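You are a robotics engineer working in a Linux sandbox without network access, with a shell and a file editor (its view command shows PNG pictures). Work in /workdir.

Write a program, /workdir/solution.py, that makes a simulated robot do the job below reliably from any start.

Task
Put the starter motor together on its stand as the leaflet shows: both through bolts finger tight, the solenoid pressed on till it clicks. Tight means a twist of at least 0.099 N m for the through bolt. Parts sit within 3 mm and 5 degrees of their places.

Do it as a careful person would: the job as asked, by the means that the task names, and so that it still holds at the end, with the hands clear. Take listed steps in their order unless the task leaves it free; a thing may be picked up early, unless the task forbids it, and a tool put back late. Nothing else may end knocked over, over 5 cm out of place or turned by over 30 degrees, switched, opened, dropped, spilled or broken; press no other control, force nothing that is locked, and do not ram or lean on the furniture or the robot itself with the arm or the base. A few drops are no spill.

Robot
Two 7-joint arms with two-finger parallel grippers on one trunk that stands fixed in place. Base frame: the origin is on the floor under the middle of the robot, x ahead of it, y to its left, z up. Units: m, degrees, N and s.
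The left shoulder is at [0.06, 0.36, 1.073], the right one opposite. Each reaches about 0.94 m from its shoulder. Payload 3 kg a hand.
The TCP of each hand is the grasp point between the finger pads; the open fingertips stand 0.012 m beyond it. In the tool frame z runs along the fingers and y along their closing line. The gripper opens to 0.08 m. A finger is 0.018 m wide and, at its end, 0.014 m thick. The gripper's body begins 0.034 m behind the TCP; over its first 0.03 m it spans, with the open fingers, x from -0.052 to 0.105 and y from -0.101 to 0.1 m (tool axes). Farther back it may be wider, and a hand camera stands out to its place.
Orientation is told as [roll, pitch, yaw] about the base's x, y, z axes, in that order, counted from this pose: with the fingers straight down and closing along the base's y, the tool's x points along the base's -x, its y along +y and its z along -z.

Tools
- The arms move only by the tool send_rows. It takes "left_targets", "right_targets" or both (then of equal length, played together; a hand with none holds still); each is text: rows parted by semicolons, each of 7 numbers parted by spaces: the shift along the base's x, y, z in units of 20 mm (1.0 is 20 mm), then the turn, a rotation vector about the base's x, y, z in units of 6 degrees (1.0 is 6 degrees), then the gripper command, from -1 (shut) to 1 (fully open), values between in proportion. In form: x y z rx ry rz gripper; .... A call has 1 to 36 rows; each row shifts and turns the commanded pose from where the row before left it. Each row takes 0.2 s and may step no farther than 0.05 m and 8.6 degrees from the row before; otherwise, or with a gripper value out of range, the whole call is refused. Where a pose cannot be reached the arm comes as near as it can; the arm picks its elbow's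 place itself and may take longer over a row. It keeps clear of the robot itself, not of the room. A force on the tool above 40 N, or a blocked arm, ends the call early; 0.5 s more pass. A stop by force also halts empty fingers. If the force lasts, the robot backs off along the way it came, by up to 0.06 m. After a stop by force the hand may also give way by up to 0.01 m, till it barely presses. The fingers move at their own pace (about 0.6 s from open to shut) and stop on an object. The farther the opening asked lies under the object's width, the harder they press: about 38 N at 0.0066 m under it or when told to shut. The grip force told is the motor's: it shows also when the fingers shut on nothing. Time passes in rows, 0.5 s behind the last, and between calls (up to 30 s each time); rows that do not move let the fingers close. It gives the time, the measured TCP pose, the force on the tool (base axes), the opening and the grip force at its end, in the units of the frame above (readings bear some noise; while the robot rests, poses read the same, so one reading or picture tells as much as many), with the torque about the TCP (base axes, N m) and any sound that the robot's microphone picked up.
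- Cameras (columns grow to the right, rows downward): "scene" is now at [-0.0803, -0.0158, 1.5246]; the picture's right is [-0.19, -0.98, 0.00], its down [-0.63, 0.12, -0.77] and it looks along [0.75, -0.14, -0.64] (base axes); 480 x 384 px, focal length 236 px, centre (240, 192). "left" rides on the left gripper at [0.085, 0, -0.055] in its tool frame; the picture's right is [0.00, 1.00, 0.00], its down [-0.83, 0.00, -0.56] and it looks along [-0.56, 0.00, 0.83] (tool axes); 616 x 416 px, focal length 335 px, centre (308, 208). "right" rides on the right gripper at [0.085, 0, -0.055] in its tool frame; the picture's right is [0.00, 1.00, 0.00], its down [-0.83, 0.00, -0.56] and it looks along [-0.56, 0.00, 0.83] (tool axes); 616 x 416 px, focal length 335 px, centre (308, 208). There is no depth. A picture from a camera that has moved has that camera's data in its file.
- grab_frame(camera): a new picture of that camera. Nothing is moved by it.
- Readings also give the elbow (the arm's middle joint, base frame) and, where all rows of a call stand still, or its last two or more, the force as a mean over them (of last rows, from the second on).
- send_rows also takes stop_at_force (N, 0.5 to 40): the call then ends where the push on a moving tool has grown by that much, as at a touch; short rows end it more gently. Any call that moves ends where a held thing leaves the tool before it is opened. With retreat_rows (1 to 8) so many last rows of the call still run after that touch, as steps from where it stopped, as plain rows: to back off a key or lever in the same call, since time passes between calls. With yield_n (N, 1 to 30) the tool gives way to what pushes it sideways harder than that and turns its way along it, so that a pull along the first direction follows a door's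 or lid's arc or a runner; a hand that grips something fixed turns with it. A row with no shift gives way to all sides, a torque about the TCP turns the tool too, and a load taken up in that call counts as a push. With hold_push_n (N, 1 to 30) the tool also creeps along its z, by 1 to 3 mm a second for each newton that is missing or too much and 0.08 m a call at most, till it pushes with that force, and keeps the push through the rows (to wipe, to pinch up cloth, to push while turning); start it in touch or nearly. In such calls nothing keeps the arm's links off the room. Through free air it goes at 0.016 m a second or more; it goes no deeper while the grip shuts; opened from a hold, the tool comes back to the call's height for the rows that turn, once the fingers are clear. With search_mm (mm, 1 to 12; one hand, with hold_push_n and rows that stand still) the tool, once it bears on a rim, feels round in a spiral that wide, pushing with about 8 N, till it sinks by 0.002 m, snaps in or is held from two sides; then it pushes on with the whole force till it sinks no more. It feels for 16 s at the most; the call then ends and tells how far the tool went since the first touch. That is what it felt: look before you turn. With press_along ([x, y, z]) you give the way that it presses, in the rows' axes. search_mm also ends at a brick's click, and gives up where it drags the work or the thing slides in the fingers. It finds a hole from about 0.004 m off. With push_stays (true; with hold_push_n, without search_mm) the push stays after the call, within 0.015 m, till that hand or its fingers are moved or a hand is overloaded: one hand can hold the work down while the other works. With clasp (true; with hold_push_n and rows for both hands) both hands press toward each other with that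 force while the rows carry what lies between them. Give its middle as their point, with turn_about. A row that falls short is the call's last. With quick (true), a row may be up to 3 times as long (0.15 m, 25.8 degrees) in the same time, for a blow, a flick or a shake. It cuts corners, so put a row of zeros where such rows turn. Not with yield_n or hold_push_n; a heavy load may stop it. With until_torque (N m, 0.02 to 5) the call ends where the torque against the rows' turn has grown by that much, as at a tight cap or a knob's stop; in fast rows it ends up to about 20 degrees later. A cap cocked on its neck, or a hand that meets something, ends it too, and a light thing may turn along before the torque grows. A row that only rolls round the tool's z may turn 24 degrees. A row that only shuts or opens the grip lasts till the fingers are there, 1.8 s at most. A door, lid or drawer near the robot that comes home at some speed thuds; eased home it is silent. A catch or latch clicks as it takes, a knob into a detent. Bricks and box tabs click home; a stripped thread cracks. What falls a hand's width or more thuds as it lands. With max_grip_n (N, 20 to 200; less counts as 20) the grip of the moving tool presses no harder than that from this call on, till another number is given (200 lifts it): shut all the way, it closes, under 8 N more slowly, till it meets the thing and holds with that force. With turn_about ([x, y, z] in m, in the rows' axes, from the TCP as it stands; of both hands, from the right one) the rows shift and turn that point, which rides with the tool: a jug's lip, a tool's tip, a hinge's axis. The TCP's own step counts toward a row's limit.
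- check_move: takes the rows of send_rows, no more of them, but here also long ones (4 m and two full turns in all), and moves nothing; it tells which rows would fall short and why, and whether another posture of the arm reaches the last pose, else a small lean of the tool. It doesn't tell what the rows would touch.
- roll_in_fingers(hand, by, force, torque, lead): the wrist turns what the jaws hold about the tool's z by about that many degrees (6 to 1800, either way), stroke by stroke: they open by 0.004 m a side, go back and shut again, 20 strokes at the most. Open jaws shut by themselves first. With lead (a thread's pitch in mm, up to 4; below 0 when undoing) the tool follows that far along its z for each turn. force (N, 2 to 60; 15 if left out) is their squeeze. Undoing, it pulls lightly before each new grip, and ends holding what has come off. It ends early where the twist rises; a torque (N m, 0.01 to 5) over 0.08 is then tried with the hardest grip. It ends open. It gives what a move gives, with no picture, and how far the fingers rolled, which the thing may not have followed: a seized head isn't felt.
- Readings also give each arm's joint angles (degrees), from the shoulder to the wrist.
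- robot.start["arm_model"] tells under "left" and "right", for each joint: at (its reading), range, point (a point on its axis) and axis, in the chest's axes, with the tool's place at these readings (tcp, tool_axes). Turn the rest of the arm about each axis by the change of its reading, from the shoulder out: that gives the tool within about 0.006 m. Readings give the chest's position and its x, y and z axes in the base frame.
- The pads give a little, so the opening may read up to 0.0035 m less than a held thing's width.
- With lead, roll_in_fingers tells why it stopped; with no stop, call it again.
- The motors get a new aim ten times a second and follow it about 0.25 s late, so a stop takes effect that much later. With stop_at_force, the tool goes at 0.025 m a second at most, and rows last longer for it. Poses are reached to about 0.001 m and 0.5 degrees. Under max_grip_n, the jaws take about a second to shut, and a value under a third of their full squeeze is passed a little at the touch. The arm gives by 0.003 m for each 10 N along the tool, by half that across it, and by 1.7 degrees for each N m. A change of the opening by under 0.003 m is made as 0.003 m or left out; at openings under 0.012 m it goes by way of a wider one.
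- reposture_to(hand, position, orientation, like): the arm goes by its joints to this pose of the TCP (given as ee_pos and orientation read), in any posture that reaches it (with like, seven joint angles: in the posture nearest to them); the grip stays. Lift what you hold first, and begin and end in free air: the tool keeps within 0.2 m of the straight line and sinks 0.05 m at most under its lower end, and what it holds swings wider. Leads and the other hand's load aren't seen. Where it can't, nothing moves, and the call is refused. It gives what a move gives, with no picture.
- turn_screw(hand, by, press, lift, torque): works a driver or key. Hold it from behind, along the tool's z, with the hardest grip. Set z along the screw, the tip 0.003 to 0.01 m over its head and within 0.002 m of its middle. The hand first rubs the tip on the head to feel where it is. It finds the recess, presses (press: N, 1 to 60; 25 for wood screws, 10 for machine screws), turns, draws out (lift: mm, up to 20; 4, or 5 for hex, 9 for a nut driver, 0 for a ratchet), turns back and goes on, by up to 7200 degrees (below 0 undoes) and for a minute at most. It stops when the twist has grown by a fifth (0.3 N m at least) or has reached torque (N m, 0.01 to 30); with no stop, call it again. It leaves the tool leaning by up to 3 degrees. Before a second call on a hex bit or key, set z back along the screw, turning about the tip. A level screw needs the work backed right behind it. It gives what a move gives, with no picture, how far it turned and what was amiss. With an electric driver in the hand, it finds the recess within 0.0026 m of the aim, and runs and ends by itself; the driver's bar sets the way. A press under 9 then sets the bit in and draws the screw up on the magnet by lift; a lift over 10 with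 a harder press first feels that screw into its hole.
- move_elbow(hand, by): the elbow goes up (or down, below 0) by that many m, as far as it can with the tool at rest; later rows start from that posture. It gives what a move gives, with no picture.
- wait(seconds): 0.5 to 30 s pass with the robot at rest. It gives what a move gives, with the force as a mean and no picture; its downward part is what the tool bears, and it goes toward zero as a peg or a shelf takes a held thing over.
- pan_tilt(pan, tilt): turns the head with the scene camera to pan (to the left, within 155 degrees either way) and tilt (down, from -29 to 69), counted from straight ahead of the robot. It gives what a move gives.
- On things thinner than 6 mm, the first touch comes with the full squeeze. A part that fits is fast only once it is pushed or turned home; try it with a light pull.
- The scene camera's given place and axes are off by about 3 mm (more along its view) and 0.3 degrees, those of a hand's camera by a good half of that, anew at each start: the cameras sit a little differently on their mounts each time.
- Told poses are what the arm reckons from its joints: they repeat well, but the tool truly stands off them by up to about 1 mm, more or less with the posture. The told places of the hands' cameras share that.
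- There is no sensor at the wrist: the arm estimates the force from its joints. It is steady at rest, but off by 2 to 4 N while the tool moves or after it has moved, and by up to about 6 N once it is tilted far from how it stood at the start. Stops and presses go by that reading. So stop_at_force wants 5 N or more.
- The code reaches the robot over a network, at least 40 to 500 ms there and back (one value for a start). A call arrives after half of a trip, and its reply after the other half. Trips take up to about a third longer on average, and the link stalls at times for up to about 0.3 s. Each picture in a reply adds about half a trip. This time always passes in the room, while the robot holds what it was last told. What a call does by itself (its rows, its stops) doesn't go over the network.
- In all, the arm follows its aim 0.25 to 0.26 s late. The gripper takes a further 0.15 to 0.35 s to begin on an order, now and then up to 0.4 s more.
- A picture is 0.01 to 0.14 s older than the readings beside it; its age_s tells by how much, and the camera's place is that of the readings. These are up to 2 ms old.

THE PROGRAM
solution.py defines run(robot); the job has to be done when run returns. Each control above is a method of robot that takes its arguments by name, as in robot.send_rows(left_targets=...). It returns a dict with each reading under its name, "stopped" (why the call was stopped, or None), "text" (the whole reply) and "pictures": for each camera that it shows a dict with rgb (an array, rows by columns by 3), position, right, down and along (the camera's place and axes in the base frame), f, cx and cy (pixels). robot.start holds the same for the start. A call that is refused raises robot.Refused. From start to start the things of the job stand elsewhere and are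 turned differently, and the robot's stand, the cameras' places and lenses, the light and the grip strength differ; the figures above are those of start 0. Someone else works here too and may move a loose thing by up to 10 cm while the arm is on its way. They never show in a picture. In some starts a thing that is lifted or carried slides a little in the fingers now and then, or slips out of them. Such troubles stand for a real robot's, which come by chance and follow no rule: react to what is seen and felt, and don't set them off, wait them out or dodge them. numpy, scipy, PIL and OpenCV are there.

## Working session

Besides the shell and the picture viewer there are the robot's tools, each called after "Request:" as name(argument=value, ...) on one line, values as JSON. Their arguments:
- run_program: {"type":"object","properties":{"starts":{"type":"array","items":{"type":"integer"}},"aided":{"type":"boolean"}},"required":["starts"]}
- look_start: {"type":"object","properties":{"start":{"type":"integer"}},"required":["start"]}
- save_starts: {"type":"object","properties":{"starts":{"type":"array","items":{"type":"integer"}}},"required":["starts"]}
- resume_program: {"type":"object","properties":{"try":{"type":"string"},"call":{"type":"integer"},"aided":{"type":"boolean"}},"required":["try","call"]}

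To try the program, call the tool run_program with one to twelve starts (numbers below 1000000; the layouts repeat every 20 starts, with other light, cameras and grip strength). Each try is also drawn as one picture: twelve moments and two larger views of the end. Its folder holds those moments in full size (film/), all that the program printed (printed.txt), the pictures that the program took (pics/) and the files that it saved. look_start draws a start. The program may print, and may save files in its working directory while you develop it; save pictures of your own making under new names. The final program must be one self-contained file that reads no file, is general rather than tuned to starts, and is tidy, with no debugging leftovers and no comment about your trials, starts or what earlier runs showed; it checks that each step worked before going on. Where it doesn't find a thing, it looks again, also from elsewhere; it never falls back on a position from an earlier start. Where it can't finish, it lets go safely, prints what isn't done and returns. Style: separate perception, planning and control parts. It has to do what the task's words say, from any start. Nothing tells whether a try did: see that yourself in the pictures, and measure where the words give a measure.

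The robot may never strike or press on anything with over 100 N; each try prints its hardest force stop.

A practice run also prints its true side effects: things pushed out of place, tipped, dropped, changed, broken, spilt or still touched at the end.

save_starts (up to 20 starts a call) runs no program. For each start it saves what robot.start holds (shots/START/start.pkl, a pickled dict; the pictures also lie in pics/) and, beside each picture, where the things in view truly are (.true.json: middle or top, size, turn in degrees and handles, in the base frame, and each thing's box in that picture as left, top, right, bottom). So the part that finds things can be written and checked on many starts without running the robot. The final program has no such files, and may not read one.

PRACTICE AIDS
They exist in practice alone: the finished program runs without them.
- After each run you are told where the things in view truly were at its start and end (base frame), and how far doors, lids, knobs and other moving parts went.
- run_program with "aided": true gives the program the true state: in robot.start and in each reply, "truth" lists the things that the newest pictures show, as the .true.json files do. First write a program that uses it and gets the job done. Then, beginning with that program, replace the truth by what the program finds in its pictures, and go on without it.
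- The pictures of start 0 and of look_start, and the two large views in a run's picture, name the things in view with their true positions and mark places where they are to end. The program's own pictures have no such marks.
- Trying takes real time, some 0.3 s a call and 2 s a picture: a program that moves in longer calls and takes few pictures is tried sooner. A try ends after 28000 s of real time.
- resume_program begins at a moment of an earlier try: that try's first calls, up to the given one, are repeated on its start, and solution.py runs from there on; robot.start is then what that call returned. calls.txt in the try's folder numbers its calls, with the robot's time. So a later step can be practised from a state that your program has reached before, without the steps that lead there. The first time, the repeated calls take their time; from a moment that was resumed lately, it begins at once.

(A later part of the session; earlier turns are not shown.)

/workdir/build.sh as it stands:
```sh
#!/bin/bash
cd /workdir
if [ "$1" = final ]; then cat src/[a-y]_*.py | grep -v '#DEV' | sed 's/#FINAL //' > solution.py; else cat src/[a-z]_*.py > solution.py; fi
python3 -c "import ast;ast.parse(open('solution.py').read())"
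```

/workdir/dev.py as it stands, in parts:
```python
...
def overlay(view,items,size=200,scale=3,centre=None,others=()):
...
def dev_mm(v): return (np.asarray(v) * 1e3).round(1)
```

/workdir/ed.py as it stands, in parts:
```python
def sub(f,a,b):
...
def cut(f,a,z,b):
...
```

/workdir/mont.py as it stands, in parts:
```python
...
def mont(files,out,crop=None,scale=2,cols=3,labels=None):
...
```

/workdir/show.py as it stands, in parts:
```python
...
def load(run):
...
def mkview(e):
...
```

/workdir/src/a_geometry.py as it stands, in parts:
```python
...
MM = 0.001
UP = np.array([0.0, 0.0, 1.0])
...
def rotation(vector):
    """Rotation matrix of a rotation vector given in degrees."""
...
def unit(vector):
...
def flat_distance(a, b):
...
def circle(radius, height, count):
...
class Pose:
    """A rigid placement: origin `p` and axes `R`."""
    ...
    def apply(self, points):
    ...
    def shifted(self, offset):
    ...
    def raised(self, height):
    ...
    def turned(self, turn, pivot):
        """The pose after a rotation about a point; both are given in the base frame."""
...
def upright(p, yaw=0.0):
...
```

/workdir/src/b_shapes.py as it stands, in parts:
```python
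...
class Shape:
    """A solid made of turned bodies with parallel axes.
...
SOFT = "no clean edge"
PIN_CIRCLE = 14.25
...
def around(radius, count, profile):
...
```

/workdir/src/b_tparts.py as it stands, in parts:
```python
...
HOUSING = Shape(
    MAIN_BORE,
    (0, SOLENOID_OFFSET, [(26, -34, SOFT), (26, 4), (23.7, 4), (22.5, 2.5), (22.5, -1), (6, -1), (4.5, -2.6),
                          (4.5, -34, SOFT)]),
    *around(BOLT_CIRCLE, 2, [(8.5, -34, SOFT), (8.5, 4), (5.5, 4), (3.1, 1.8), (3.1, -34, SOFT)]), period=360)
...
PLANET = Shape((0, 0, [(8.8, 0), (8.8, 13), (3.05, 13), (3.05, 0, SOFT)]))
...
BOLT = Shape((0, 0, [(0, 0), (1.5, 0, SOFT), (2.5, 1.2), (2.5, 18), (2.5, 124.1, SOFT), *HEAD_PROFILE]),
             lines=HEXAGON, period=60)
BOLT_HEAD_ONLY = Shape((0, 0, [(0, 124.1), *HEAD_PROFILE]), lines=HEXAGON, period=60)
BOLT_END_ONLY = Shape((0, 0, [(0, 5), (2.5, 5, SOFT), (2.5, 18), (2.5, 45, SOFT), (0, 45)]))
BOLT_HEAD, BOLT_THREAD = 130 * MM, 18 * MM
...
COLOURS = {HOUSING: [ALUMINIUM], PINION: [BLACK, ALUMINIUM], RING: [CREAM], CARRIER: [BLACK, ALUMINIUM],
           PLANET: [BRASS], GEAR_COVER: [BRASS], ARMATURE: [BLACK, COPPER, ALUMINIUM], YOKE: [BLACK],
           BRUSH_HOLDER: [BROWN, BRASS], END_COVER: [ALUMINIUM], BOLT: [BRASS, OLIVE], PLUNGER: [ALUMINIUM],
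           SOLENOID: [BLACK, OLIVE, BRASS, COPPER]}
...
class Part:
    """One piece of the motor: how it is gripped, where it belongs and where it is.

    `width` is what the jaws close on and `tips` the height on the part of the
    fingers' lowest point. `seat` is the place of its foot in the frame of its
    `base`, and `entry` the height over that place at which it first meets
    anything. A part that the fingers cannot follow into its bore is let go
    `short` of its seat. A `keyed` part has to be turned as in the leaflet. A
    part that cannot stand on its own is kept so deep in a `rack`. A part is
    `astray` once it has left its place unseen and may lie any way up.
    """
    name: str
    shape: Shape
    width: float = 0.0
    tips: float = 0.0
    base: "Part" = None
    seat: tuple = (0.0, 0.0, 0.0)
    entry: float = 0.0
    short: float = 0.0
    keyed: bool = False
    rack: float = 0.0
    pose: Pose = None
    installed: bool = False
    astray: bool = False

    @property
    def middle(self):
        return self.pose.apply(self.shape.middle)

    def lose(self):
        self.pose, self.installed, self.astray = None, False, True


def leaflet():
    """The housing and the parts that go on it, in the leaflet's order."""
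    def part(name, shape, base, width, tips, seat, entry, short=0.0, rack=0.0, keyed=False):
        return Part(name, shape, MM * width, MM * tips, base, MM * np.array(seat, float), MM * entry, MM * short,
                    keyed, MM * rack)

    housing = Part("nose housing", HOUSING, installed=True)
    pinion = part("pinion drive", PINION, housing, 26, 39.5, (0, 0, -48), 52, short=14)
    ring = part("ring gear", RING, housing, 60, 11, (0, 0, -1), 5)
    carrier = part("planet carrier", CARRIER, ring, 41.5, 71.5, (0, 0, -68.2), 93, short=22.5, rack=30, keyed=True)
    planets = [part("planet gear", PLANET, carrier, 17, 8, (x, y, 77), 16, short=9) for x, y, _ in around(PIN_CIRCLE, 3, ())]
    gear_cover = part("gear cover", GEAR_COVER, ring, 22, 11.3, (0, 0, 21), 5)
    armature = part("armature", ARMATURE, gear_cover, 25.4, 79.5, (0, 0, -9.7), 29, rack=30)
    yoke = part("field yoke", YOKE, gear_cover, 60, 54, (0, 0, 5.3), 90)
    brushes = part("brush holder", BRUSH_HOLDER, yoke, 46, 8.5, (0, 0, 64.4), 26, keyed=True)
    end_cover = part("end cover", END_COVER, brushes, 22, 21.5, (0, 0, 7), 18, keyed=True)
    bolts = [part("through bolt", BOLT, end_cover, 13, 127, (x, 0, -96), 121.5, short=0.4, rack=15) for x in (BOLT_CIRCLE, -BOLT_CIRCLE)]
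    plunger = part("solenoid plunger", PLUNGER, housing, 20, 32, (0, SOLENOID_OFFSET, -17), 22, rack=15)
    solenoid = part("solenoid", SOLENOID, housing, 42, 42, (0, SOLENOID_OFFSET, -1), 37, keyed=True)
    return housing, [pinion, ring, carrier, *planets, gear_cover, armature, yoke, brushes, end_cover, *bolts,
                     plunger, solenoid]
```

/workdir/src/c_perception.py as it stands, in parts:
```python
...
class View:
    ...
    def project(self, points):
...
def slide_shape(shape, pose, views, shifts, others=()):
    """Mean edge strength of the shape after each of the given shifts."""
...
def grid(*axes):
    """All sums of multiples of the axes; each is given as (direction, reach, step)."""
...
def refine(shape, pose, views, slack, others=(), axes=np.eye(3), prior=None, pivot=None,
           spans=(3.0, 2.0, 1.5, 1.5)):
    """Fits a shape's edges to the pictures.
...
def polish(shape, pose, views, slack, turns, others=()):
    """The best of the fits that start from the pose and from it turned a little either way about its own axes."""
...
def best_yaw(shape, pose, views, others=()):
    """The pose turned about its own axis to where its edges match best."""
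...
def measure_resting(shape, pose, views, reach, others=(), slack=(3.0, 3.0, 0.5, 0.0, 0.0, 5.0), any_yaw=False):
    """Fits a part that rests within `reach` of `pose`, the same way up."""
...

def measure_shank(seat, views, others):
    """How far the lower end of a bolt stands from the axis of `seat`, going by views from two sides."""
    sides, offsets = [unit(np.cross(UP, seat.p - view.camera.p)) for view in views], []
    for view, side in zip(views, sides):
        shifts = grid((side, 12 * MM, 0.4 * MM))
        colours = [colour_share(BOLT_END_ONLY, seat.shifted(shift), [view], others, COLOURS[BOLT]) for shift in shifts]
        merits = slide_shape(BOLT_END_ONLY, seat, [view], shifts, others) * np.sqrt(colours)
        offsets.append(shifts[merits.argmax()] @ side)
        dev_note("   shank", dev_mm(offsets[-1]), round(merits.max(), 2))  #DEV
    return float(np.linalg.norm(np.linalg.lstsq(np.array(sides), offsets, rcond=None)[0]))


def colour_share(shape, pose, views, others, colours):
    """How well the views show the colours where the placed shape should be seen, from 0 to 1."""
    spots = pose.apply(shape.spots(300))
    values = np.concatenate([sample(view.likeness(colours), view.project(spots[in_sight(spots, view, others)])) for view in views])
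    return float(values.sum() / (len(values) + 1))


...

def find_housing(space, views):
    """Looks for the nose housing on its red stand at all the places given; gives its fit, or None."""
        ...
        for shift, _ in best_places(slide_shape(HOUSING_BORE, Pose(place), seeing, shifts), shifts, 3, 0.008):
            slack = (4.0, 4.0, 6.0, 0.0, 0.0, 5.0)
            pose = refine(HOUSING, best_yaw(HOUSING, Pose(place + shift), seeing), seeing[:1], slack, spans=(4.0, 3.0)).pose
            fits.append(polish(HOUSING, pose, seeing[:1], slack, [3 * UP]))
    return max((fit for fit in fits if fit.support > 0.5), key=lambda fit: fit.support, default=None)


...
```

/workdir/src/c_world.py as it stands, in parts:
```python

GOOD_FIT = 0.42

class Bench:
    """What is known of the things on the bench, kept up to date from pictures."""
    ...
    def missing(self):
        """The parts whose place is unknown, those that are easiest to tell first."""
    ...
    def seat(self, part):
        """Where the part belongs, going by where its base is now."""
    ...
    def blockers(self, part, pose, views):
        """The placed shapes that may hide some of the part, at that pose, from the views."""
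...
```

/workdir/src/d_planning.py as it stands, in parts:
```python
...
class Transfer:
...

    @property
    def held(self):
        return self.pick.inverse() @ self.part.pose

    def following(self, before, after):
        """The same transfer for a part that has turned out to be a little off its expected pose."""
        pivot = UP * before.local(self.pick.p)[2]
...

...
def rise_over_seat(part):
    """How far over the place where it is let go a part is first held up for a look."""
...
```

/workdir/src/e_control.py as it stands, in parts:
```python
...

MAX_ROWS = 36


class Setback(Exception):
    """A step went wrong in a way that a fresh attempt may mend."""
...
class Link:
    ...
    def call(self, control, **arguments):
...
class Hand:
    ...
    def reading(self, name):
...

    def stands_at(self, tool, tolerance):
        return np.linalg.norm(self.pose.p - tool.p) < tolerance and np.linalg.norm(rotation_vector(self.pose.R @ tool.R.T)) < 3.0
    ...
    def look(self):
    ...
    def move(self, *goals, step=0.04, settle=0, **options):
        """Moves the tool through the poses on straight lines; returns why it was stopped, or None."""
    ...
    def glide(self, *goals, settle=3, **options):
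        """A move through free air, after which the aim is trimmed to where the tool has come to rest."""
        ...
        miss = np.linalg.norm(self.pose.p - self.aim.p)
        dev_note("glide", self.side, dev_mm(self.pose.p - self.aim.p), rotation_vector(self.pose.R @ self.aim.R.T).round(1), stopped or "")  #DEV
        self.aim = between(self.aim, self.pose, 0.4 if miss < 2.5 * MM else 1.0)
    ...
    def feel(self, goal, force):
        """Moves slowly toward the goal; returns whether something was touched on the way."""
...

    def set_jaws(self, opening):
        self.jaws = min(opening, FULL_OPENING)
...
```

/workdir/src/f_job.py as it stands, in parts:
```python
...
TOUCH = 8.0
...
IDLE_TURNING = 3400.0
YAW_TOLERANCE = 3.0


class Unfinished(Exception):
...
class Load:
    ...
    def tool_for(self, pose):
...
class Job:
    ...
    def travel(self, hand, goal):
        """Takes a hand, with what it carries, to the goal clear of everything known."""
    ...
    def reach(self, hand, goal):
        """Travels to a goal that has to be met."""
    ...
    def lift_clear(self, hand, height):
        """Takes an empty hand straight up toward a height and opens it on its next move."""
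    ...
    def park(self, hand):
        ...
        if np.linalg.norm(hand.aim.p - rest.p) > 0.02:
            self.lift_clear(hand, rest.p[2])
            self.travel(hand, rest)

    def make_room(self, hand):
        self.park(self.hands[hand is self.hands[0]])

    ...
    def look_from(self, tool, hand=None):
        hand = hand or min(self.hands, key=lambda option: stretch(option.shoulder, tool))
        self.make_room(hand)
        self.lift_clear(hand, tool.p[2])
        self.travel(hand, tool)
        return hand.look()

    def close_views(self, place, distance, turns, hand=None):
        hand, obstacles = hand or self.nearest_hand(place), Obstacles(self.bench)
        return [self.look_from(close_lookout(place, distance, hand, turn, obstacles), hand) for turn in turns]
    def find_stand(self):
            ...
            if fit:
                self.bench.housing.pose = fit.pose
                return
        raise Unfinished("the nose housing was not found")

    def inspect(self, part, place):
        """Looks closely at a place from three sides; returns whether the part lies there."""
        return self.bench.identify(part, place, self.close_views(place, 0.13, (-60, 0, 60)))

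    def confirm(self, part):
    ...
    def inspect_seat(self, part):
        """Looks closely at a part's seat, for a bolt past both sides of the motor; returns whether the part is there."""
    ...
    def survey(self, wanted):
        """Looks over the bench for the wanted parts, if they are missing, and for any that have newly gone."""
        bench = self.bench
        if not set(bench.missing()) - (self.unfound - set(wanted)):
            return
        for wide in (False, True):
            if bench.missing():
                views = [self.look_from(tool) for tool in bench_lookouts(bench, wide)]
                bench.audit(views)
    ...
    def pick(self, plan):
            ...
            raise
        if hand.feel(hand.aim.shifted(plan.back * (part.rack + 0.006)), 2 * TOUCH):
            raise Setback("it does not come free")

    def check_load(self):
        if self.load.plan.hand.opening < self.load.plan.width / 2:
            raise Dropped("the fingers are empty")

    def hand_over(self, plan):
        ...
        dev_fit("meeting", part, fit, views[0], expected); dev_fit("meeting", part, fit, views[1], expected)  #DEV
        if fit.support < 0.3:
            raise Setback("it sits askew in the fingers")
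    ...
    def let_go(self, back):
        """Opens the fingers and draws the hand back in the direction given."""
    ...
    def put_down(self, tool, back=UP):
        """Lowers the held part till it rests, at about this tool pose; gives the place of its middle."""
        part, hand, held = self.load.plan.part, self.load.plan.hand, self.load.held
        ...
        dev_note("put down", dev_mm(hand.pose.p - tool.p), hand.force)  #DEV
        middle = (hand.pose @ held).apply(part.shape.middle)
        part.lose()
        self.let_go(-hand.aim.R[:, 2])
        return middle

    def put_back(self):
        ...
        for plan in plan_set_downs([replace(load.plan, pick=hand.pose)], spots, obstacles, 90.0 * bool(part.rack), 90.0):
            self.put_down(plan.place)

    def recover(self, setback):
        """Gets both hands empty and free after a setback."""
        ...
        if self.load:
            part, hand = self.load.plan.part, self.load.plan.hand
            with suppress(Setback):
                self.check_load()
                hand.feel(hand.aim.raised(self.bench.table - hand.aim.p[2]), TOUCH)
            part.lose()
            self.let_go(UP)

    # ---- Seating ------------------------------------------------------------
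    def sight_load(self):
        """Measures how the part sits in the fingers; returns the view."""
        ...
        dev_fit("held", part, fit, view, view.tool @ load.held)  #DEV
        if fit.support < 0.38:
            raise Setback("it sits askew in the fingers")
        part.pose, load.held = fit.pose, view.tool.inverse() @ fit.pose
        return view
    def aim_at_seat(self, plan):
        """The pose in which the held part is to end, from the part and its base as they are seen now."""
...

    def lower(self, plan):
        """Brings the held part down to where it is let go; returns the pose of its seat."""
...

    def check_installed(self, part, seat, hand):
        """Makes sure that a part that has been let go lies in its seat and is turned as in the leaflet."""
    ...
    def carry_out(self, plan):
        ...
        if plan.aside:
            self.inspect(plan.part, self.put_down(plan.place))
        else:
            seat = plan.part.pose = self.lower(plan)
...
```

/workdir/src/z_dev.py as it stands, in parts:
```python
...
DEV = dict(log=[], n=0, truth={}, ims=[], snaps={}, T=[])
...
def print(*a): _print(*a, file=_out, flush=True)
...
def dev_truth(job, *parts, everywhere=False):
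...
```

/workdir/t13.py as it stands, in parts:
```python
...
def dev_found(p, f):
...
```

```bash
cd /workdir; python3 - <<'E'
from ed import *
cut('c_perception','def measure_shank(','def colour_share(','''def measure_plumb(pose, views, others):
    """How far a bolt whose head is where `pose` puts it hangs out of plumb, going by views from two sides."""
    head, angles = pose.apply(UP * BOLT_HEAD), np.arange(-7.0, 7.1, 0.2)
    sights, swings = [unit((head - view.camera.p) * [1, 1, 0]) for view in views], []
    for view, sight in zip(views, sights):
        shifts = grid((np.cross(UP, sight), 0.8 * MM, 0.4 * MM))
        options = [pose.turned(rotation(sight * angle), head) for angle in angles]
        merits = [slide_shape(BOLT_SHANK_ONLY, option, [view], shifts, others).max()
                  * np.sqrt(colour_share(BOLT_SHANK_ONLY, option, [view], others, COLOURS[BOLT])) for option in options]
        swings.append(angles[np.argmax(merits)])
        dev_note("   plumb", round(swings[-1], 1), round(max(merits), 2))  #DEV
    return float(np.linalg.norm(np.linalg.lstsq(np.array(sights), swings, rcond=None)[0]))


''')
sub('b_tparts','BOLT_END_ONLY = Shape((0, 0, [(0, 5), (2.5, 5, SOFT), (2.5, 18), (2.5, 45, SOFT), (0, 45)]))','BOLT_SHANK_ONLY = Shape((0, 0, [(0, 5), (2.5, 5, SOFT), (2.5, 100, SOFT), (0, 100)]))')
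E
cat ed.py; cat > t15.py <<'E'
exec(open('show.py').read().split("if __name__")[0])
def dev_note(*a): print(*a[1:],end=' | ')
for d in sorted(glob.glob('runs/023_*')):
    run=d.split('/')[1]; log=load(run); S=pickle.load(open(d+'/snaps.pkl','rb'))
    b=Bench()
    s=[s for k,s in sorted(S.items()) if s['parts'][11][1]][0]
    for p,(pose,inst,rack) in zip((b.housing,*b.parts),s['parts']): p.pose,p.installed=pose and Pose(*pose),inst
    for i,e in enumerate(log[:-1]):
        f=[f for f in e['fits'] if f['tag'].startswith('head')]
        if not f or not any(g['tag']=='yaw' for g in log[i+1]['fits']): continue
        head=Pose(*f[0]['pose']); bolt=b.parts[11 if head.p[0]>.77 else 12]; views=[mkview(log[i]),mkview(log[i+1])]
        pose=upright(head.apply(UP*.13)-UP*.13); others=b.blockers(bolt,pose,views)
        print(run,i,round(head.p[0],3),round(measure_plumb(pose,views,others),2),[t['tilt'] for t in e['truth'] if t['name']=='through bolt'])
E
python3 t15.py
```

```text
def sub(f,a,b):
    f='/workdir/src/'+f+'.py'; s=open(f).read(); assert s.count(a)==1,(f,a,s.count(a)); open(f,'w').write(s.replace(a,b))
def cut(f,a,z,b):
    f='/workdir/src/'+f+'.py'; s=open(f).read(); i=s.index(a); j=s.index(z,i+1) if z else len(s); open(f,'w').write(s[:i]+b+s[j:])
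-0.8 0.67 | -3.0 0.64 | 023_start1 123 0.733 4.64 [3, 1]
0.4 0.87 | -0.2 0.71 | 023_start1 136 0.812 0.41 [0]
0.6 0.81 | -0.2 0.71 | 023_start1 177 0.811 0.65 []
0.6 0.85 | 0.4 0.62 | 023_start1 218 0.811 1.21 []
0.4 0.84 | -0.4 0.64 | 023_start1 259 0.811 0.44 []
0.0 0.76 | 0.8 0.6 | 023_start10 182 0.73 1.08 [0, 3]
0.6 0.82 | 0.4 0.71 | 023_start10 195 0.812 1.19 [0, 0]
0.8 0.65 | 0.8 0.47 | 023_start12 104 0.729 1.84 [0, 3]
0.6 0.83 | 0.2 0.48 | 023_start12 112 0.811 0.95 [0, 0]
0.6 0.85 | 0.4 0.72 | 023_start13 124 0.811 1.21 [6, 0]
-0.4 0.73 | 0.8 0.7 | 023_start13 185 0.729 0.82 [0, 0]
0.6 0.86 | -0.2 0.67 | 023_start13 226 0.811 0.64 []
0.4 0.81 | 0.2 0.68 | 023_start5 99 0.811 0.71 [0, 3]
-0.8 0.78 | -3.0 0.58 | 023_start5 107 0.73 4.58 [0, 1]
0.0 0.75 | 0.4 0.51 | 023_start8 135 0.729 0.52 [0, 3]
0.4 0.82 | -0.2 0.71 | 023_start8 143 0.811 0.41 [0]
```

```bash
cd /workdir; python3 - <<'E'
exec(open('show.py').read().split("if __name__")[0])
ims=[];lab=[]
for run,i0 in (('023_start1',123),('023_start5',107)):
  log=load(run); head=Pose(*[f for f in log[i0]['fits'] if f['tag'].startswith('head')][0]['pose']); pose=upright(head.apply(UP*.13)-UP*.13,head.yaw)
  for i in (i0,i0+1):
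    v=mkview(log[i]); ims.append(overlay(v,[(BOLT,pose)],150,4,v.project(pose.apply(UP[None]*.08))[0])[:,100:500]); lab.append(str(i))
mont(ims,'v/a.png',None,1,4,lab)
E
```

```text
(no output)
```

View /workdir/v/a.png

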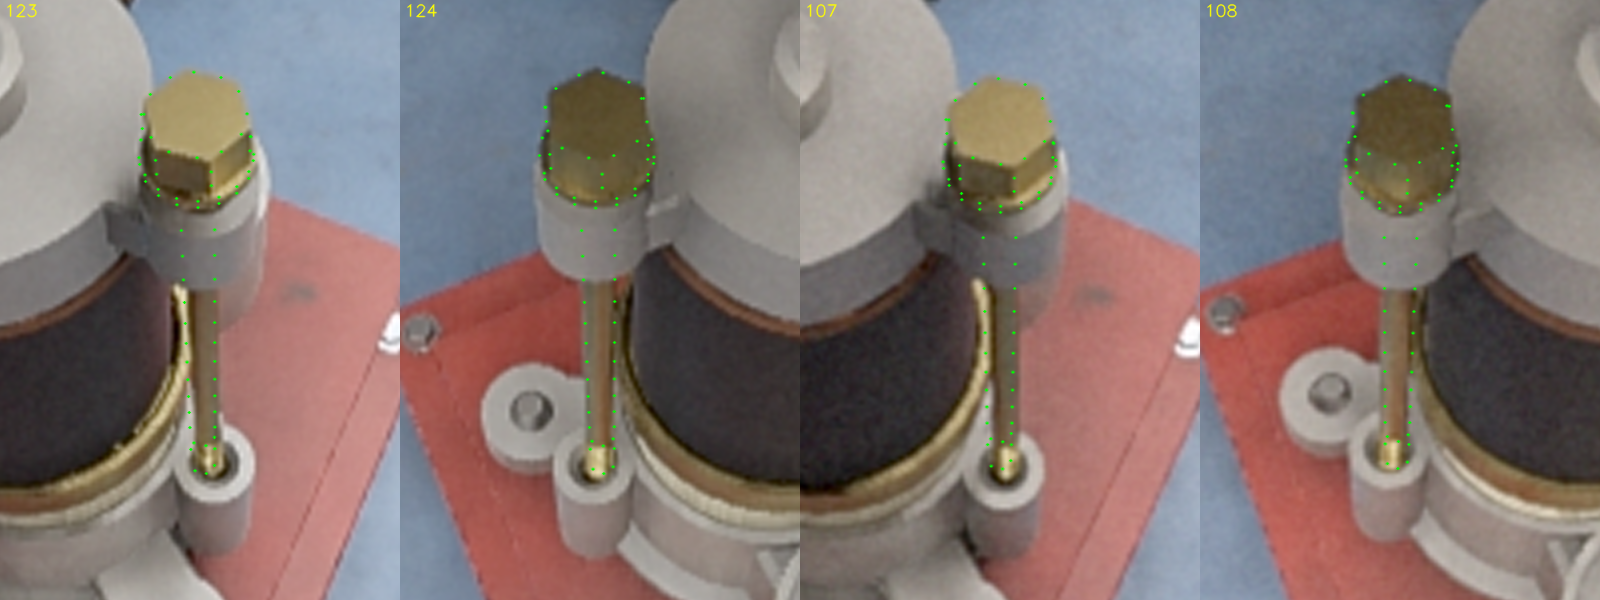

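```bash
cd /workdir; python3 - <<'E'
from ed import *
cut('c_perception','def measure_plumb(','def colour_share(','''def measure_shank(seat, views, others):
    """How far the lower end of a bolt stands from the axis of `seat`, going by views from two sides."""
    sides, offsets = [unit(np.cross(UP, seat.p - view.camera.p)) for view in views], []
    for view, side in zip(views, sides):
        shifts = grid((side, 12 * MM, 0.4 * MM))
        colours = [colour_share(BOLT_END_ONLY, seat.shifted(shift), [view], others, COLOURS[BOLT]) for shift in shifts]
        merits = slide_shape(BOLT_END_ONLY, seat, [view], shifts, others) * np.sqrt(colours) * (1 - 30 * np.abs(shifts @ side))
        offsets.append(shifts[merits.argmax()] @ side)
        dev_note("   shank", dev_mm(offsets[-1]), round(merits.max(), 2))  #DEV
    return float(np.linalg.norm(np.linalg.lstsq(np.array(sides), offsets, rcond=None)[0]))


''')
sub('b_tparts','BOLT_SHANK_ONLY = Shape((0, 0, [(0, 5), (2.5, 5, SOFT), (2.5, 100, SOFT), (0, 100)]))','BOLT_END_ONLY = Shape((0, 0, [(0, 5), (2.5, 5, SOFT), (2.5, 18), (2.5, 45, SOFT), (0, 45)]))')
E
cat > t15.py <<'E'
exec(open('show.py').read().split("if __name__")[0])
def dev_note(*a): pass
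for top in (45,30,20):
  BOLT_END_ONLY = Shape((0, 0, [(0, 4), (2.5, 4, SOFT), (2.5, top, SOFT), (0, top)]))
  res=[]
  for d in sorted(glob.glob('runs/023_*')):
    run=d.split('/')[1]; log=load(run); S=pickle.load(open(d+'/snaps.pkl','rb'))
    b=Bench()
    s=[s for k,s in sorted(S.items()) if s['parts'][11][1]][0]
    for p,(pose,inst,rack) in zip((b.housing,*b.parts),s['parts']): p.pose,p.installed=pose and Pose(*pose),inst
    for i,e in enumerate(log[:-1]):
        f=[f for f in e['fits'] if f['tag'].startswith('head')]
        if not f or not any(g['tag']=='yaw' for g in log[i+1]['fits']): continue
        head=Pose(*f[0]['pose']); bolt=b.parts[11 if head.p[0]>.77 else 12]; views=[mkview(log[i]),mkview(log[i+1])]
        hole=upright(b.housing.pose.apply([*bolt.seat[:2],0.])); others=b.blockers(bolt,hole,views)
        fake=[measure_shank(hole.shifted(o),views,others)*1e3 for o in circle(.007,0,6)]
        res.append('%.1f(%.1f)'%(measure_shank(hole,views,others)*1e3,min(fake)))
  print(top,' '.join(res))
E
python3 t15.py
```

```text
Still running in the background as job /tmp/bash_jobs.1000/f13453876d94 (pid 8192).
```

```bash
cd /workdir; cat /tmp/bash_jobs.1000/f13453876d94/stdout /tmp/bash_jobs.1000/f13453876d94/stderr; cat /tmp/bash_jobs.1000/f13453876d94/rc 2>/dev/null; ps aux | grep t15 | head -3
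```

```text
45 2.0(5.2) 1.1(5.8) 1.1(5.3) 2.5(5.1) 1.0(6.4) 1.1(5.0) 0.5(2.9) 0.5(1.5) 1.0(6.2) 0.5(6.2) 3.2(2.2) 1.4(5.2) 2.4(4.6) 2.9(2.6) 2.6(4.3) 1.4(5.0)
30 1.7(1.9) 1.9(0.5) 0.5(6.1) 2.0(1.2) 0.0(6.6) 1.1(2.4) 0.4(2.9) 0.8(5.6) 0.5(6.2) 0.5(3.0) 2.0(2.5) 1.6(2.3) 2.5(2.6) 4.5(1.6) 3.0(3.0) 1.0(2.3)
20 3.3(3.8) 2.4(0.5) 0.5(4.1) 0.5(1.3) 0.5(3.6) 0.0(2.4) 0.4(3.0) 0.5(3.6) 0.9(5.0) 0.5(3.0) 3.4(2.1) 1.9(4.3) 6.4(0.9) 4.5(1.3) 2.3(2.8) 1.9(4.3)
0
agent     8219  0.0  0.0   4320  2648 ?        S    09:59   0:00 grep t15
```

```bash
cd /workdir; for d in runs/02[23]*; do echo $d; grep "nose housing" $d/out.txt | cut -c1-150; done
```

```text
runs/022_start10
  found nose housing (array([ 770.7, -119.5,  828.4]), 0.0, 0.73)
  fit 41 base nose housing moved [-0.1 -1.3 -0.6] [ 0.  -0.   0.1] sup 0.83/1226 at [ 770.5 -120.8  827.7] yaw 0.2
  fit 46 base nose housing moved [ 0.3  0.  -0.4] [-0.  -0.1 -0.2] sup 0.83/1106 at [ 770.7 -120.7  827.3] yaw 0.0
runs/022_start14
  found nose housing (array([ 769. , -120.5,  827.6]), -0.2, 0.67)
  fit 18 base nose housing moved [ 1.   0.7 -0.2] [-0.1  0.   0.1] sup 0.77/1200 at [ 770.  -119.8  827.5] yaw -0.1
  fit 23 base nose housing moved [-0.2  0.1  0.2] [-0.  -0.  -0.1] sup 0.77/1085 at [ 769.9 -119.7  827.6] yaw -0.2
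  fit 98 base nose housing moved [ 0.6 -0.8 -0.2] [-0.   0.1  0.3] sup 0.70/862 at [ 770.5 -120.5  827.4] yaw 0.0
  fit 107 base nose housing moved [-0.3  0.3 -0.3] [-0.   0.1  0. ] sup 0.69/549 at [ 770.2 -120.2  827.1] yaw 0.1
runs/022_start3
  found nose housing (array([ 769.6, -120.2,  827. ]), -0.0, 0.73)
  fit 11 base nose housing moved [ 0.2 -0.  -0.4] [ 0.1  0.  -0. ] sup 0.85/1214 at [ 769.8 -120.2  826.7] yaw -0.0
  fit 16 base nose housing moved [0.1 0.  0.1] [-0.  -0.1 -0. ] sup 0.86/1105 at [ 769.9 -120.2  826.8] yaw -0.1
  fit 19 base nose housing moved [ 0.  -0.3  0.2] [-0. -0. -0.] sup 0.86/1116 at [ 769.9 -120.5  827. ] yaw -0.1
  fit 122 base nose housing moved [-0.   0.9  0.6] [0.1 0.1 0.6] sup 0.80/832 at [ 769.9 -119.7  827.6] yaw 0.5
  fit 131 base nose housing moved [-0.3  0.4 -0.4] [0.  0.  0.1] sup 0.84/447 at [ 769.6 -119.2  827.2] yaw 0.6
runs/022_start8
  found nose housing (array([ 769.6, -119.2,  826.6]), -0.1, 0.67)
  fit 11 base nose housing moved [ 0.2 -0.5  0.5] [-0.  0.  0.] sup 0.77/1289 at [ 769.8 -119.6  827.2] yaw -0.1
  fit 16 base nose housing moved [0.4 0.3 0.5] [ 0.1 -0.1 -0.1] sup 0.77/1091 at [ 770.2 -119.4  827.7] yaw -0.1
  fit 20 base nose housing moved [ 0.   0.3 -0.6] [ 0. -0.  0.] sup 0.77/1105 at [ 770.2 -119.1  827. ] yaw -0.1
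  fit 168 base nose housing moved [-0.3 -0.6  0.6] [-0.   0.1  0.3] sup 0.70/865 at [ 769.9 -119.7  827.6] yaw 0.2
  fit 175 base nose housing moved [ 0.1  0.4 -0.2] [-0. -0. -0.] sup 0.76/480 at [ 769.9 -119.3  827.4] yaw 0.2
runs/023_start1
  found nose housing (array([ 770.8, -119.2,  828. ]), -0.0, 0.72)
  fit 11 base nose housing moved [-0.2 -0.2 -0.1] [ 0.1 -0.   0.1] sup 0.84/1225 at [ 770.6 -119.5  827.8] yaw 0.0
  fit 16 base nose housing moved [ 0.1 -0.3  0.1] [ 0.  -0.1 -0.1] sup 0.83/1092 at [ 770.7 -119.8  827.9] yaw -0.0
  fit 273 base nose housing moved [-1.  -0.2 -0.7] [-0.   0.  -0.1] sup 0.76/855 at [ 769.7 -120.   827.2] yaw -0.1
  fit 282 base nose housing moved [ 0.3  0.5 -0.1] [-0.  0. -0.] sup 0.79/460 at [ 770.  -119.6  827.1] yaw -0.1
runs/023_start10
  found nose housing (array([ 770.4, -119.5,  828.6]), 0.1, 0.74)
  fit 11 base nose housing moved [ 0.3 -1.  -1.1] [ 0. -0.  0.] sup 0.83/1248 at [ 770.7 -120.5  827.5] yaw 0.1
  fit 18 base nose housing moved [ 0.4 -0.1  0.2] [-0.  -0.1 -0. ] sup 0.83/1099 at [ 771.  -120.6  827.7] yaw 0.1
  fit 22 base nose housing moved [ 0.2  0.1 -0.3] [ 0.  -0.  -0.1] sup 0.83/1094 at [ 771.2 -120.4  827.4] yaw 0.0
  fit 211 base nose housing moved [-1.  -0.1 -0.1] [-0.   0.1  0.4] sup 0.78/854 at [ 770.2 -120.5  827.3] yaw 0.5
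  fit 218 base nose housing moved [ 0.2 -0.1 -0.1] [-0.  0. -0.] sup 0.80/480 at [ 770.4 -120.6  827.2] yaw 0.5
runs/023_start12
  found nose housing (array([ 768.2, -119.6,  828.1]), -0.2, 0.58)
  fit 22 base nose housing moved [ 1.7 -0.9 -1. ] [-0.1  0.   0.1] sup 0.69/1316 at [ 769.9 -120.5  827.1] yaw -0.0
  fit 27 base nose housing moved [ 0.   0.5 -0. ] [ 0.  -0.  -0.2] sup 0.71/1125 at [ 769.9 -120.1  827.1] yaw -0.2
  fit 126 base nose housing moved [-0.1 -0.7 -0.5] [-0.   0.   0.3] sup 0.62/871 at [ 769.8 -120.8  826.6] yaw 0.1
  fit 134 base nose housing moved [ 0.2  0.5 -0.2] [-0.  -0.  -0.1] sup 0.69/488 at [ 770.  -120.2  826.4] yaw -0.0
runs/023_start13
  found nose housing (array([ 770.6, -119.2,  826.3]), 0.0, 0.77)
  fit 11 base nose housing moved [-0.6 -0.3  0.8] [0.  0.1 0.1] sup 0.86/1262 at [ 770.1 -119.6  827.1] yaw 0.1
  fit 16 base nose housing moved [ 0.3 -0.1 -0.3] [ 0.  -0.1  0. ] sup 0.86/1136 at [ 770.4 -119.7  826.8] yaw 0.1
  fit 240 base nose housing moved [-0.3 -0.   0.3] [-0.1 -0.   0.5] sup 0.80/870 at [ 770.  -119.7  827.1] yaw 0.6
  fit 247 base nose housing moved [ 0.1  0.3 -0. ] [-0.  0. -0.] sup 0.80/439 at [ 770.1 -119.4  827.1] yaw 0.6
runs/023_start5
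  found nose housing (array([ 769.2, -120.4,  826.7]), 2.1, 0.7)
  fit 11 base nose housing moved [ 1.  -0.6  0.1] [-0.1  0.   0. ] sup 0.54/1204 at [ 770.3 -120.9  826.8] yaw 2.2
  fit 16 base nose housing moved [-3.   0.2  0. ] [-0.2 -0.   0.2] sup 0.53/1094 at [ 767.3 -120.6  826.8] yaw 2.3
  fit 119 base nose housing moved [ 0.3 -0.4 -0.3] [0.1 0.  0.1] sup 0.61/805 at [ 767.6 -121.1  826.5] yaw 2.4
  fit 128 base nose housing moved [2.7 1.3 0.5] [ 0.   0.  -0.5] sup 0.42/463 at [ 770.3 -119.8  827. ] yaw 1.9
runs/023_start8
  found nose housing (array([ 769.8, -119.3,  826.4]), -0.1, 0.66)
  fit 11 base nose housing moved [ 0.  -0.3  0.4] [-0.   0.   0.1] sup 0.76/1285 at [ 769.8 -119.6  826.8] yaw -0.0
  fit 27 base nose housing moved [ 0.7 -0.7 -0.1] [-0.  -0.1  0.3] sup 0.77/1713 at [ 770.5 -120.3  826.7] yaw 0.3
  fit 32 base nose housing moved [ 0.2 -0.1  0.2] [-0.  -0.  -0.1] sup 0.79/1757 at [ 770.6 -120.4  826.9] yaw 0.2
  fit 158 base nose housing moved [-0.   0.3  0.5] [0.  0.1 0.7] sup 0.72/853 at [ 770.6 -120.1  827.4] yaw 0.8
  fit 167 base nose housing moved [-0.1  0.5 -0.2] [-0.  0. -0.] sup 0.77/480 at [ 770.5 -119.6  827.2] yaw 0.8
```

```bash
cd /workdir; cat > t16.py <<'E'
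exec(open('show.py').read().split("if __name__")[0])
import time
log=load('023_start5')
pose=upright([.7692,-.1204,.8267],2.1)
for ids in ((11,),(16,),(3,),(5,6),(9,)):
    views=[mkview(log[i]) for i in ids]; t=time.time()
    f=measure_resting(HOUSING,pose,views,5*MM,(),(3.,3.,1.,0,0,5.),True); print(ids,dev_mm(f.pose.p),round(f.pose.yaw,2),round(f.support,2),f.points,round(time.time()-t,1))
E
timeout 300 python3 t16.py
```

```text
(11,) [ 767.7 -121.   827.2] 2.24 0.44 1461 0.3
(16,) [ 767.1 -120.6  827.1] 2.45 0.39 1526 0.3
(3,) [ 769.9 -120.   826.5] -176.26 0.5 177 0.1
(5, 6) [ 769.4 -121.3  827.4] -0.09 0.74 1651 0.4
(9,) [ 769.4 -121.3  827.1] -0.15 0.74 521 0.2
```

```bash
cd /workdir; python3 - <<'E'
from ed import *
sub('c_perception','''def find_housing(space, views):''','''def measure_housing(pose, views):
    """Fits the nose housing from a pose that may be off by a few millimetres and degrees."""
    options = [measure_resting(HOUSING, upright(pose.p, pose.yaw + turn), views, 5 * MM, (), (4.0, 4.0, 3.0, 0.0, 0.0, 5.0))
               for turn in (-4.0, -2.0, 0.0, 2.0, 4.0)]
    return max(options, key=lambda option: option.support)


def find_housing(space, views):''')
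sub('c_perception','''            slack = (4.0, 4.0, 6.0, 0.0, 0.0, 5.0)
            pose = refine(HOUSING, best_yaw(HOUSING, Pose(place + shift), seeing), seeing[:1], slack, spans=(4.0, 3.0)).pose
            fits.append(polish(HOUSING, pose, seeing[:1], slack, [3 * UP]))
''','''            pose = best_yaw(HOUSING, Pose(place + shift), seeing)
            pose = refine(HOUSING, pose, seeing[:1], (4.0, 4.0, 6.0, 0.0, 0.0, 5.0), spans=(4.0, 3.0)).pose
            fits.append(measure_housing(pose, seeing[:1]))
''')
sub('f_job','''            if fit:
                self.bench.housing.pose = fit.pose
                return
''','''            if fit:
                self.bench.housing.pose = fit.pose
                fit = measure_housing(fit.pose, self.close_views(fit.pose.p, 0.14, (-40, 40)))
                dev_found(self.bench.housing, fit)  #DEV
                self.bench.housing.pose = fit.pose if fit.support > GOOD_FIT else None
            if self.bench.housing.pose:
                return
''')
# planets are aimed a little inside their pins
sub('b_tparts','''    planets = [part("planet gear", PLANET, carrier, 17, 8, (x, y, 77), 16, short=9) for x, y, _ in around(PIN_CIRCLE, 3, ())]
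''','''    # A planet is aimed a little inside its pin: the pin's point guides it, whereas the ring's rim would stop it.
    planets = [part("planet gear", PLANET, carrier, 17, 8, (x, y, 77), 16, short=9) for x, y, _ in around(PIN_CIRCLE - 0.6, 3, ())]
''')
sub('f_job','if fit.support < 0.38:\n            raise Setback("it sits askew in the fingers")\n        part.pose, load.held','if fit.support < POOR_FIT:\n            raise Setback("it sits askew in the fingers")\n        part.pose, load.held')
sub('f_job','if fit.support < 0.3:','if fit.support < POOR_FIT:')
sub('c_world','GOOD_FIT = 0.42','GOOD_FIT, POOR_FIT = 0.4, 0.28')
cut('f_job','    def lower(self, plan):','    def check_installed','''    def feel_in(self, goal):
        """Lowers the held part to this tool pose, trying a little to each side if it is held up; returns whether it got there."""
        hand, part = self.load.plan.hand, self.load.plan.part
        for offset in (0 * UP, *circle(FEELING_RADIUS, 0.0, 4)):
            if offset.any():
                hand.move(Pose([*(goal.p + offset)[:2], hand.pose.p[2] + 3 * MM], goal.R), step=0.004)
            touched = hand.feel(goal.shifted(offset).raised(0.0 if part.short else -0.006), TOUCH)
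            dev_note("down", touched, dev_mm(hand.pose.p - goal.p), hand.force, hand.opening)  #DEV
            dev_truth(self, part)  #DEV
            if hand.pose.p[2] - goal.p[2] < 2 * MM:
                return hand.pose.p[2] - goal.p[2] > -2 * MM and (touched or bool(part.short))
            hand.look()  #DEV
        return False

    def lower(self, plan):
        """Brings the held part down to where it is let go; returns the pose of its seat."""
        load, hand, part = self.load, plan.hand, plan.part
        self.reach(hand, plan.place.raised(rise_over_seat(part)))
        for _ in range(3):
            seat = self.aim_at_seat(plan)
            mouth = Pose(part.base.pose.apply(part.seat), seat.R).raised(part.entry + 0.004)
            for _ in range(3):
                hand.glide(load.tool_for(mouth), step=0.015)
                self.sight_load()
                if np.linalg.norm(part.pose.p - mouth.p) < 0.8 * MM:
                    break
            goal = load.tool_for(seat.raised(part.short))
            if self.feel_in(goal):
                return seat
            hand.feel(goal.raised(rise_over_seat(part)), 2 * TOUCH)
        raise Setback("it does not go into its seat")

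''')
sub('f_job','YAW_TOLERANCE = 3.0','YAW_TOLERANCE = 3.0\nFEELING_RADIUS = 1.0 * MM\nTWIST_LIMIT = 50.0')
sub('f_job','''        if hand.feel(hand.aim.shifted(plan.back * (part.rack + 0.006)), 2 * TOUCH):
            raise Setback("it does not come free")
''','''        if hand.feel(hand.aim.shifted(plan.back * (part.rack + 0.006)), 2 * TOUCH):
            self.failed_grips.append(plan)
            self.let_go(plan.back)
            # A bolt in its seat that withstands a pull has taken its thread.
            part.installed = part.shape is BOLT and np.linalg.norm(part.pose.p - self.bench.seat(part).p) < 7 * MM
            raise Setback("it does not come free")
''')
sub('f_job','''            part, hand = self.load.plan.part, self.load.plan.hand
            with suppress(Setback):
                self.check_load()
                hand.feel(hand.aim.raised(self.bench.table - hand.aim.p[2]), TOUCH)
            part.lose()
''','''            part, hand = self.load.plan.part, self.load.plan.hand
            with suppress(Setback):
                self.check_load()
                hand.feel(hand.aim.raised(self.bench.table - hand.aim.p[2]), TOUCH)
            part.pose = hand.pose @ self.load.held
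            part.lose()
''')
sub('f_job','''        middle = (hand.pose @ held).apply(part.shape.middle)
        part.lose()
        self.let_go(-hand.aim.R[:, 2])
        return middle
''','''        part.pose = hand.pose @ held
        part.lose()
        self.let_go(-hand.aim.R[:, 2])
''')
sub('f_job','''"""Lowers the held part till it rests, at about this tool pose; gives the place of its middle."""''','''"""Lowers the held part till it rests, at about this tool pose."""''')
sub('f_job','''            self.inspect(plan.part, self.put_down(plan.place))
''','''            self.put_down(plan.place)
            self.inspect(plan.part, plan.part.last_place)
''')
sub('b_tparts','''    astray: bool = False

''','''    last_place: np.ndarray = None

    @property
    def astray(self):
        return self.last_place is not None

''')
sub('b_tparts','''        self.pose, self.installed, self.astray = None, False, True
''','''        self.last_place = self.middle if self.pose else self.last_place
        self.pose, self.installed = None, False
''')
sub('b_tparts','''A part is
    `astray` once it has left its place unseen and may lie any way up.''','''A part that has
    left its `last_place` unseen is astray and may lie any way up.''')
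sub('f_job','''        bench = self.bench
        if not set(bench.missing()) - (self.unfound - set(wanted)):
''','''        bench = self.bench
        for part in wanted:
            if not part.pose and part.astray and flat_distance(part.last_place, bench.seat(part).p) < 0.03:
                self.inspect_seat(part)
        if not set(bench.missing()) - (self.unfound - set(wanted)):
''')
sub('f_job','''            self.lift_clear(hand, rest.p[2])
            self.travel(hand, rest)
''','''            self.lift_clear(hand, rest.p[2])
            self.travel(hand, rest)
        if hand.twist > TWIST_LIMIT / 2:
            hand.untwist()
''')
sub('f_job','''        self.make_room(hand)
        self.lift_clear(hand, tool.p[2])
        self.travel(hand, tool)
        return hand.look()
''','''        self.make_room(hand)
        if hand.twist > TWIST_LIMIT:
            self.park(hand)
        self.lift_clear(hand, tool.p[2])
        self.travel(hand, tool)
        return hand.look()
''')
sub('e_control','''    def stands_at(self''','''    @property
    def twist(self):
        """How far the upper arm is rolled from the posture in which the elbow stands over the line to the hand."""
        return abs(self.reading("joint angles")[2])

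    def stands_at(self''')
sub('e_control','''    def set_jaws(self''','''    def untwist(self):
        """Brings the arm back into its easy posture; the tool has to be in free air, and ends where it is."""
        with suppress(self.link.robot.Refused):
            self.link.call("reposture_to", hand=self.side, position=list(self.reading("ee_pos")),
                           orientation=list(self.reading("orientation")), like=EASY_POSTURE)
            self.aim = self.pose
        dev_note("UNTWIST", self.side, self.reading("joint angles"))  #DEV

    def set_jaws(self''')
sub('e_control','MAX_ROWS = 36','MAX_ROWS = 36\nEASY_POSTURE = [0.0, -10.0, 0.0, 130.0, 0.0, 55.0, 0.0]')
sub('e_control','''.round(1), stopped or "")  #DEV''','''.round(1), "J", self.reading("joint angles"), stopped or "")  #DEV''')
E
grep -n "astray" src/*.py *.py | grep -v "^solution" | cut -c1-160; timeout 200 python3 - <<'E'
exec(open('show.py').read().split("if __name__")[0])
log=load('023_start5')
for ids in ((11,),(16,),(5,6),(9,),(1,)):
    f=measure_housing(upright([.7692,-.1204,.8267],2.1),[mkview(log[i]) for i in ids]); print(ids,dev_mm(f.pose.p),round(f.pose.yaw,2),round(f.support,2),f.points)
E
```

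```text
src/b_tparts.py:97:    left its `last_place` unseen is astray and may lie any way up.
src/b_tparts.py:114:    def astray(self):
src/c_world.py:69:            fit = None if part.astray else self.find_upright(part, self.area(0.004), views)
src/f_job.py:120:        if not part.astray and not part.installed:
src/f_job.py:140:            if not part.pose and part.astray and flat_distance(part.last_place, bench.seat(part).p) < 0.03:
src/f_job.py:150:                if part.astray or wide:
src/f_job.py:153:            if part.astray and not part.pose:
(11,) [ 770.2 -121.   827. ] -0.16 0.72 1454
(16,) [ 769.7 -120.6  827.1] -0.1 0.6 1510
(5, 6) [ 769.4 -121.3  827.4] -0.09 0.74 1651
(9,) [ 769.4 -121.3  827.2] -0.16 0.74 520
(1,) [ 769.3 -120.4  826.5] 2.07 0.7 620
```

```bash
cd /workdir; ./build.sh && printf 'DEV_SKIP = True\nDEV_DROPS = 3\n' >> solution.py
```

```text
(no output)
```

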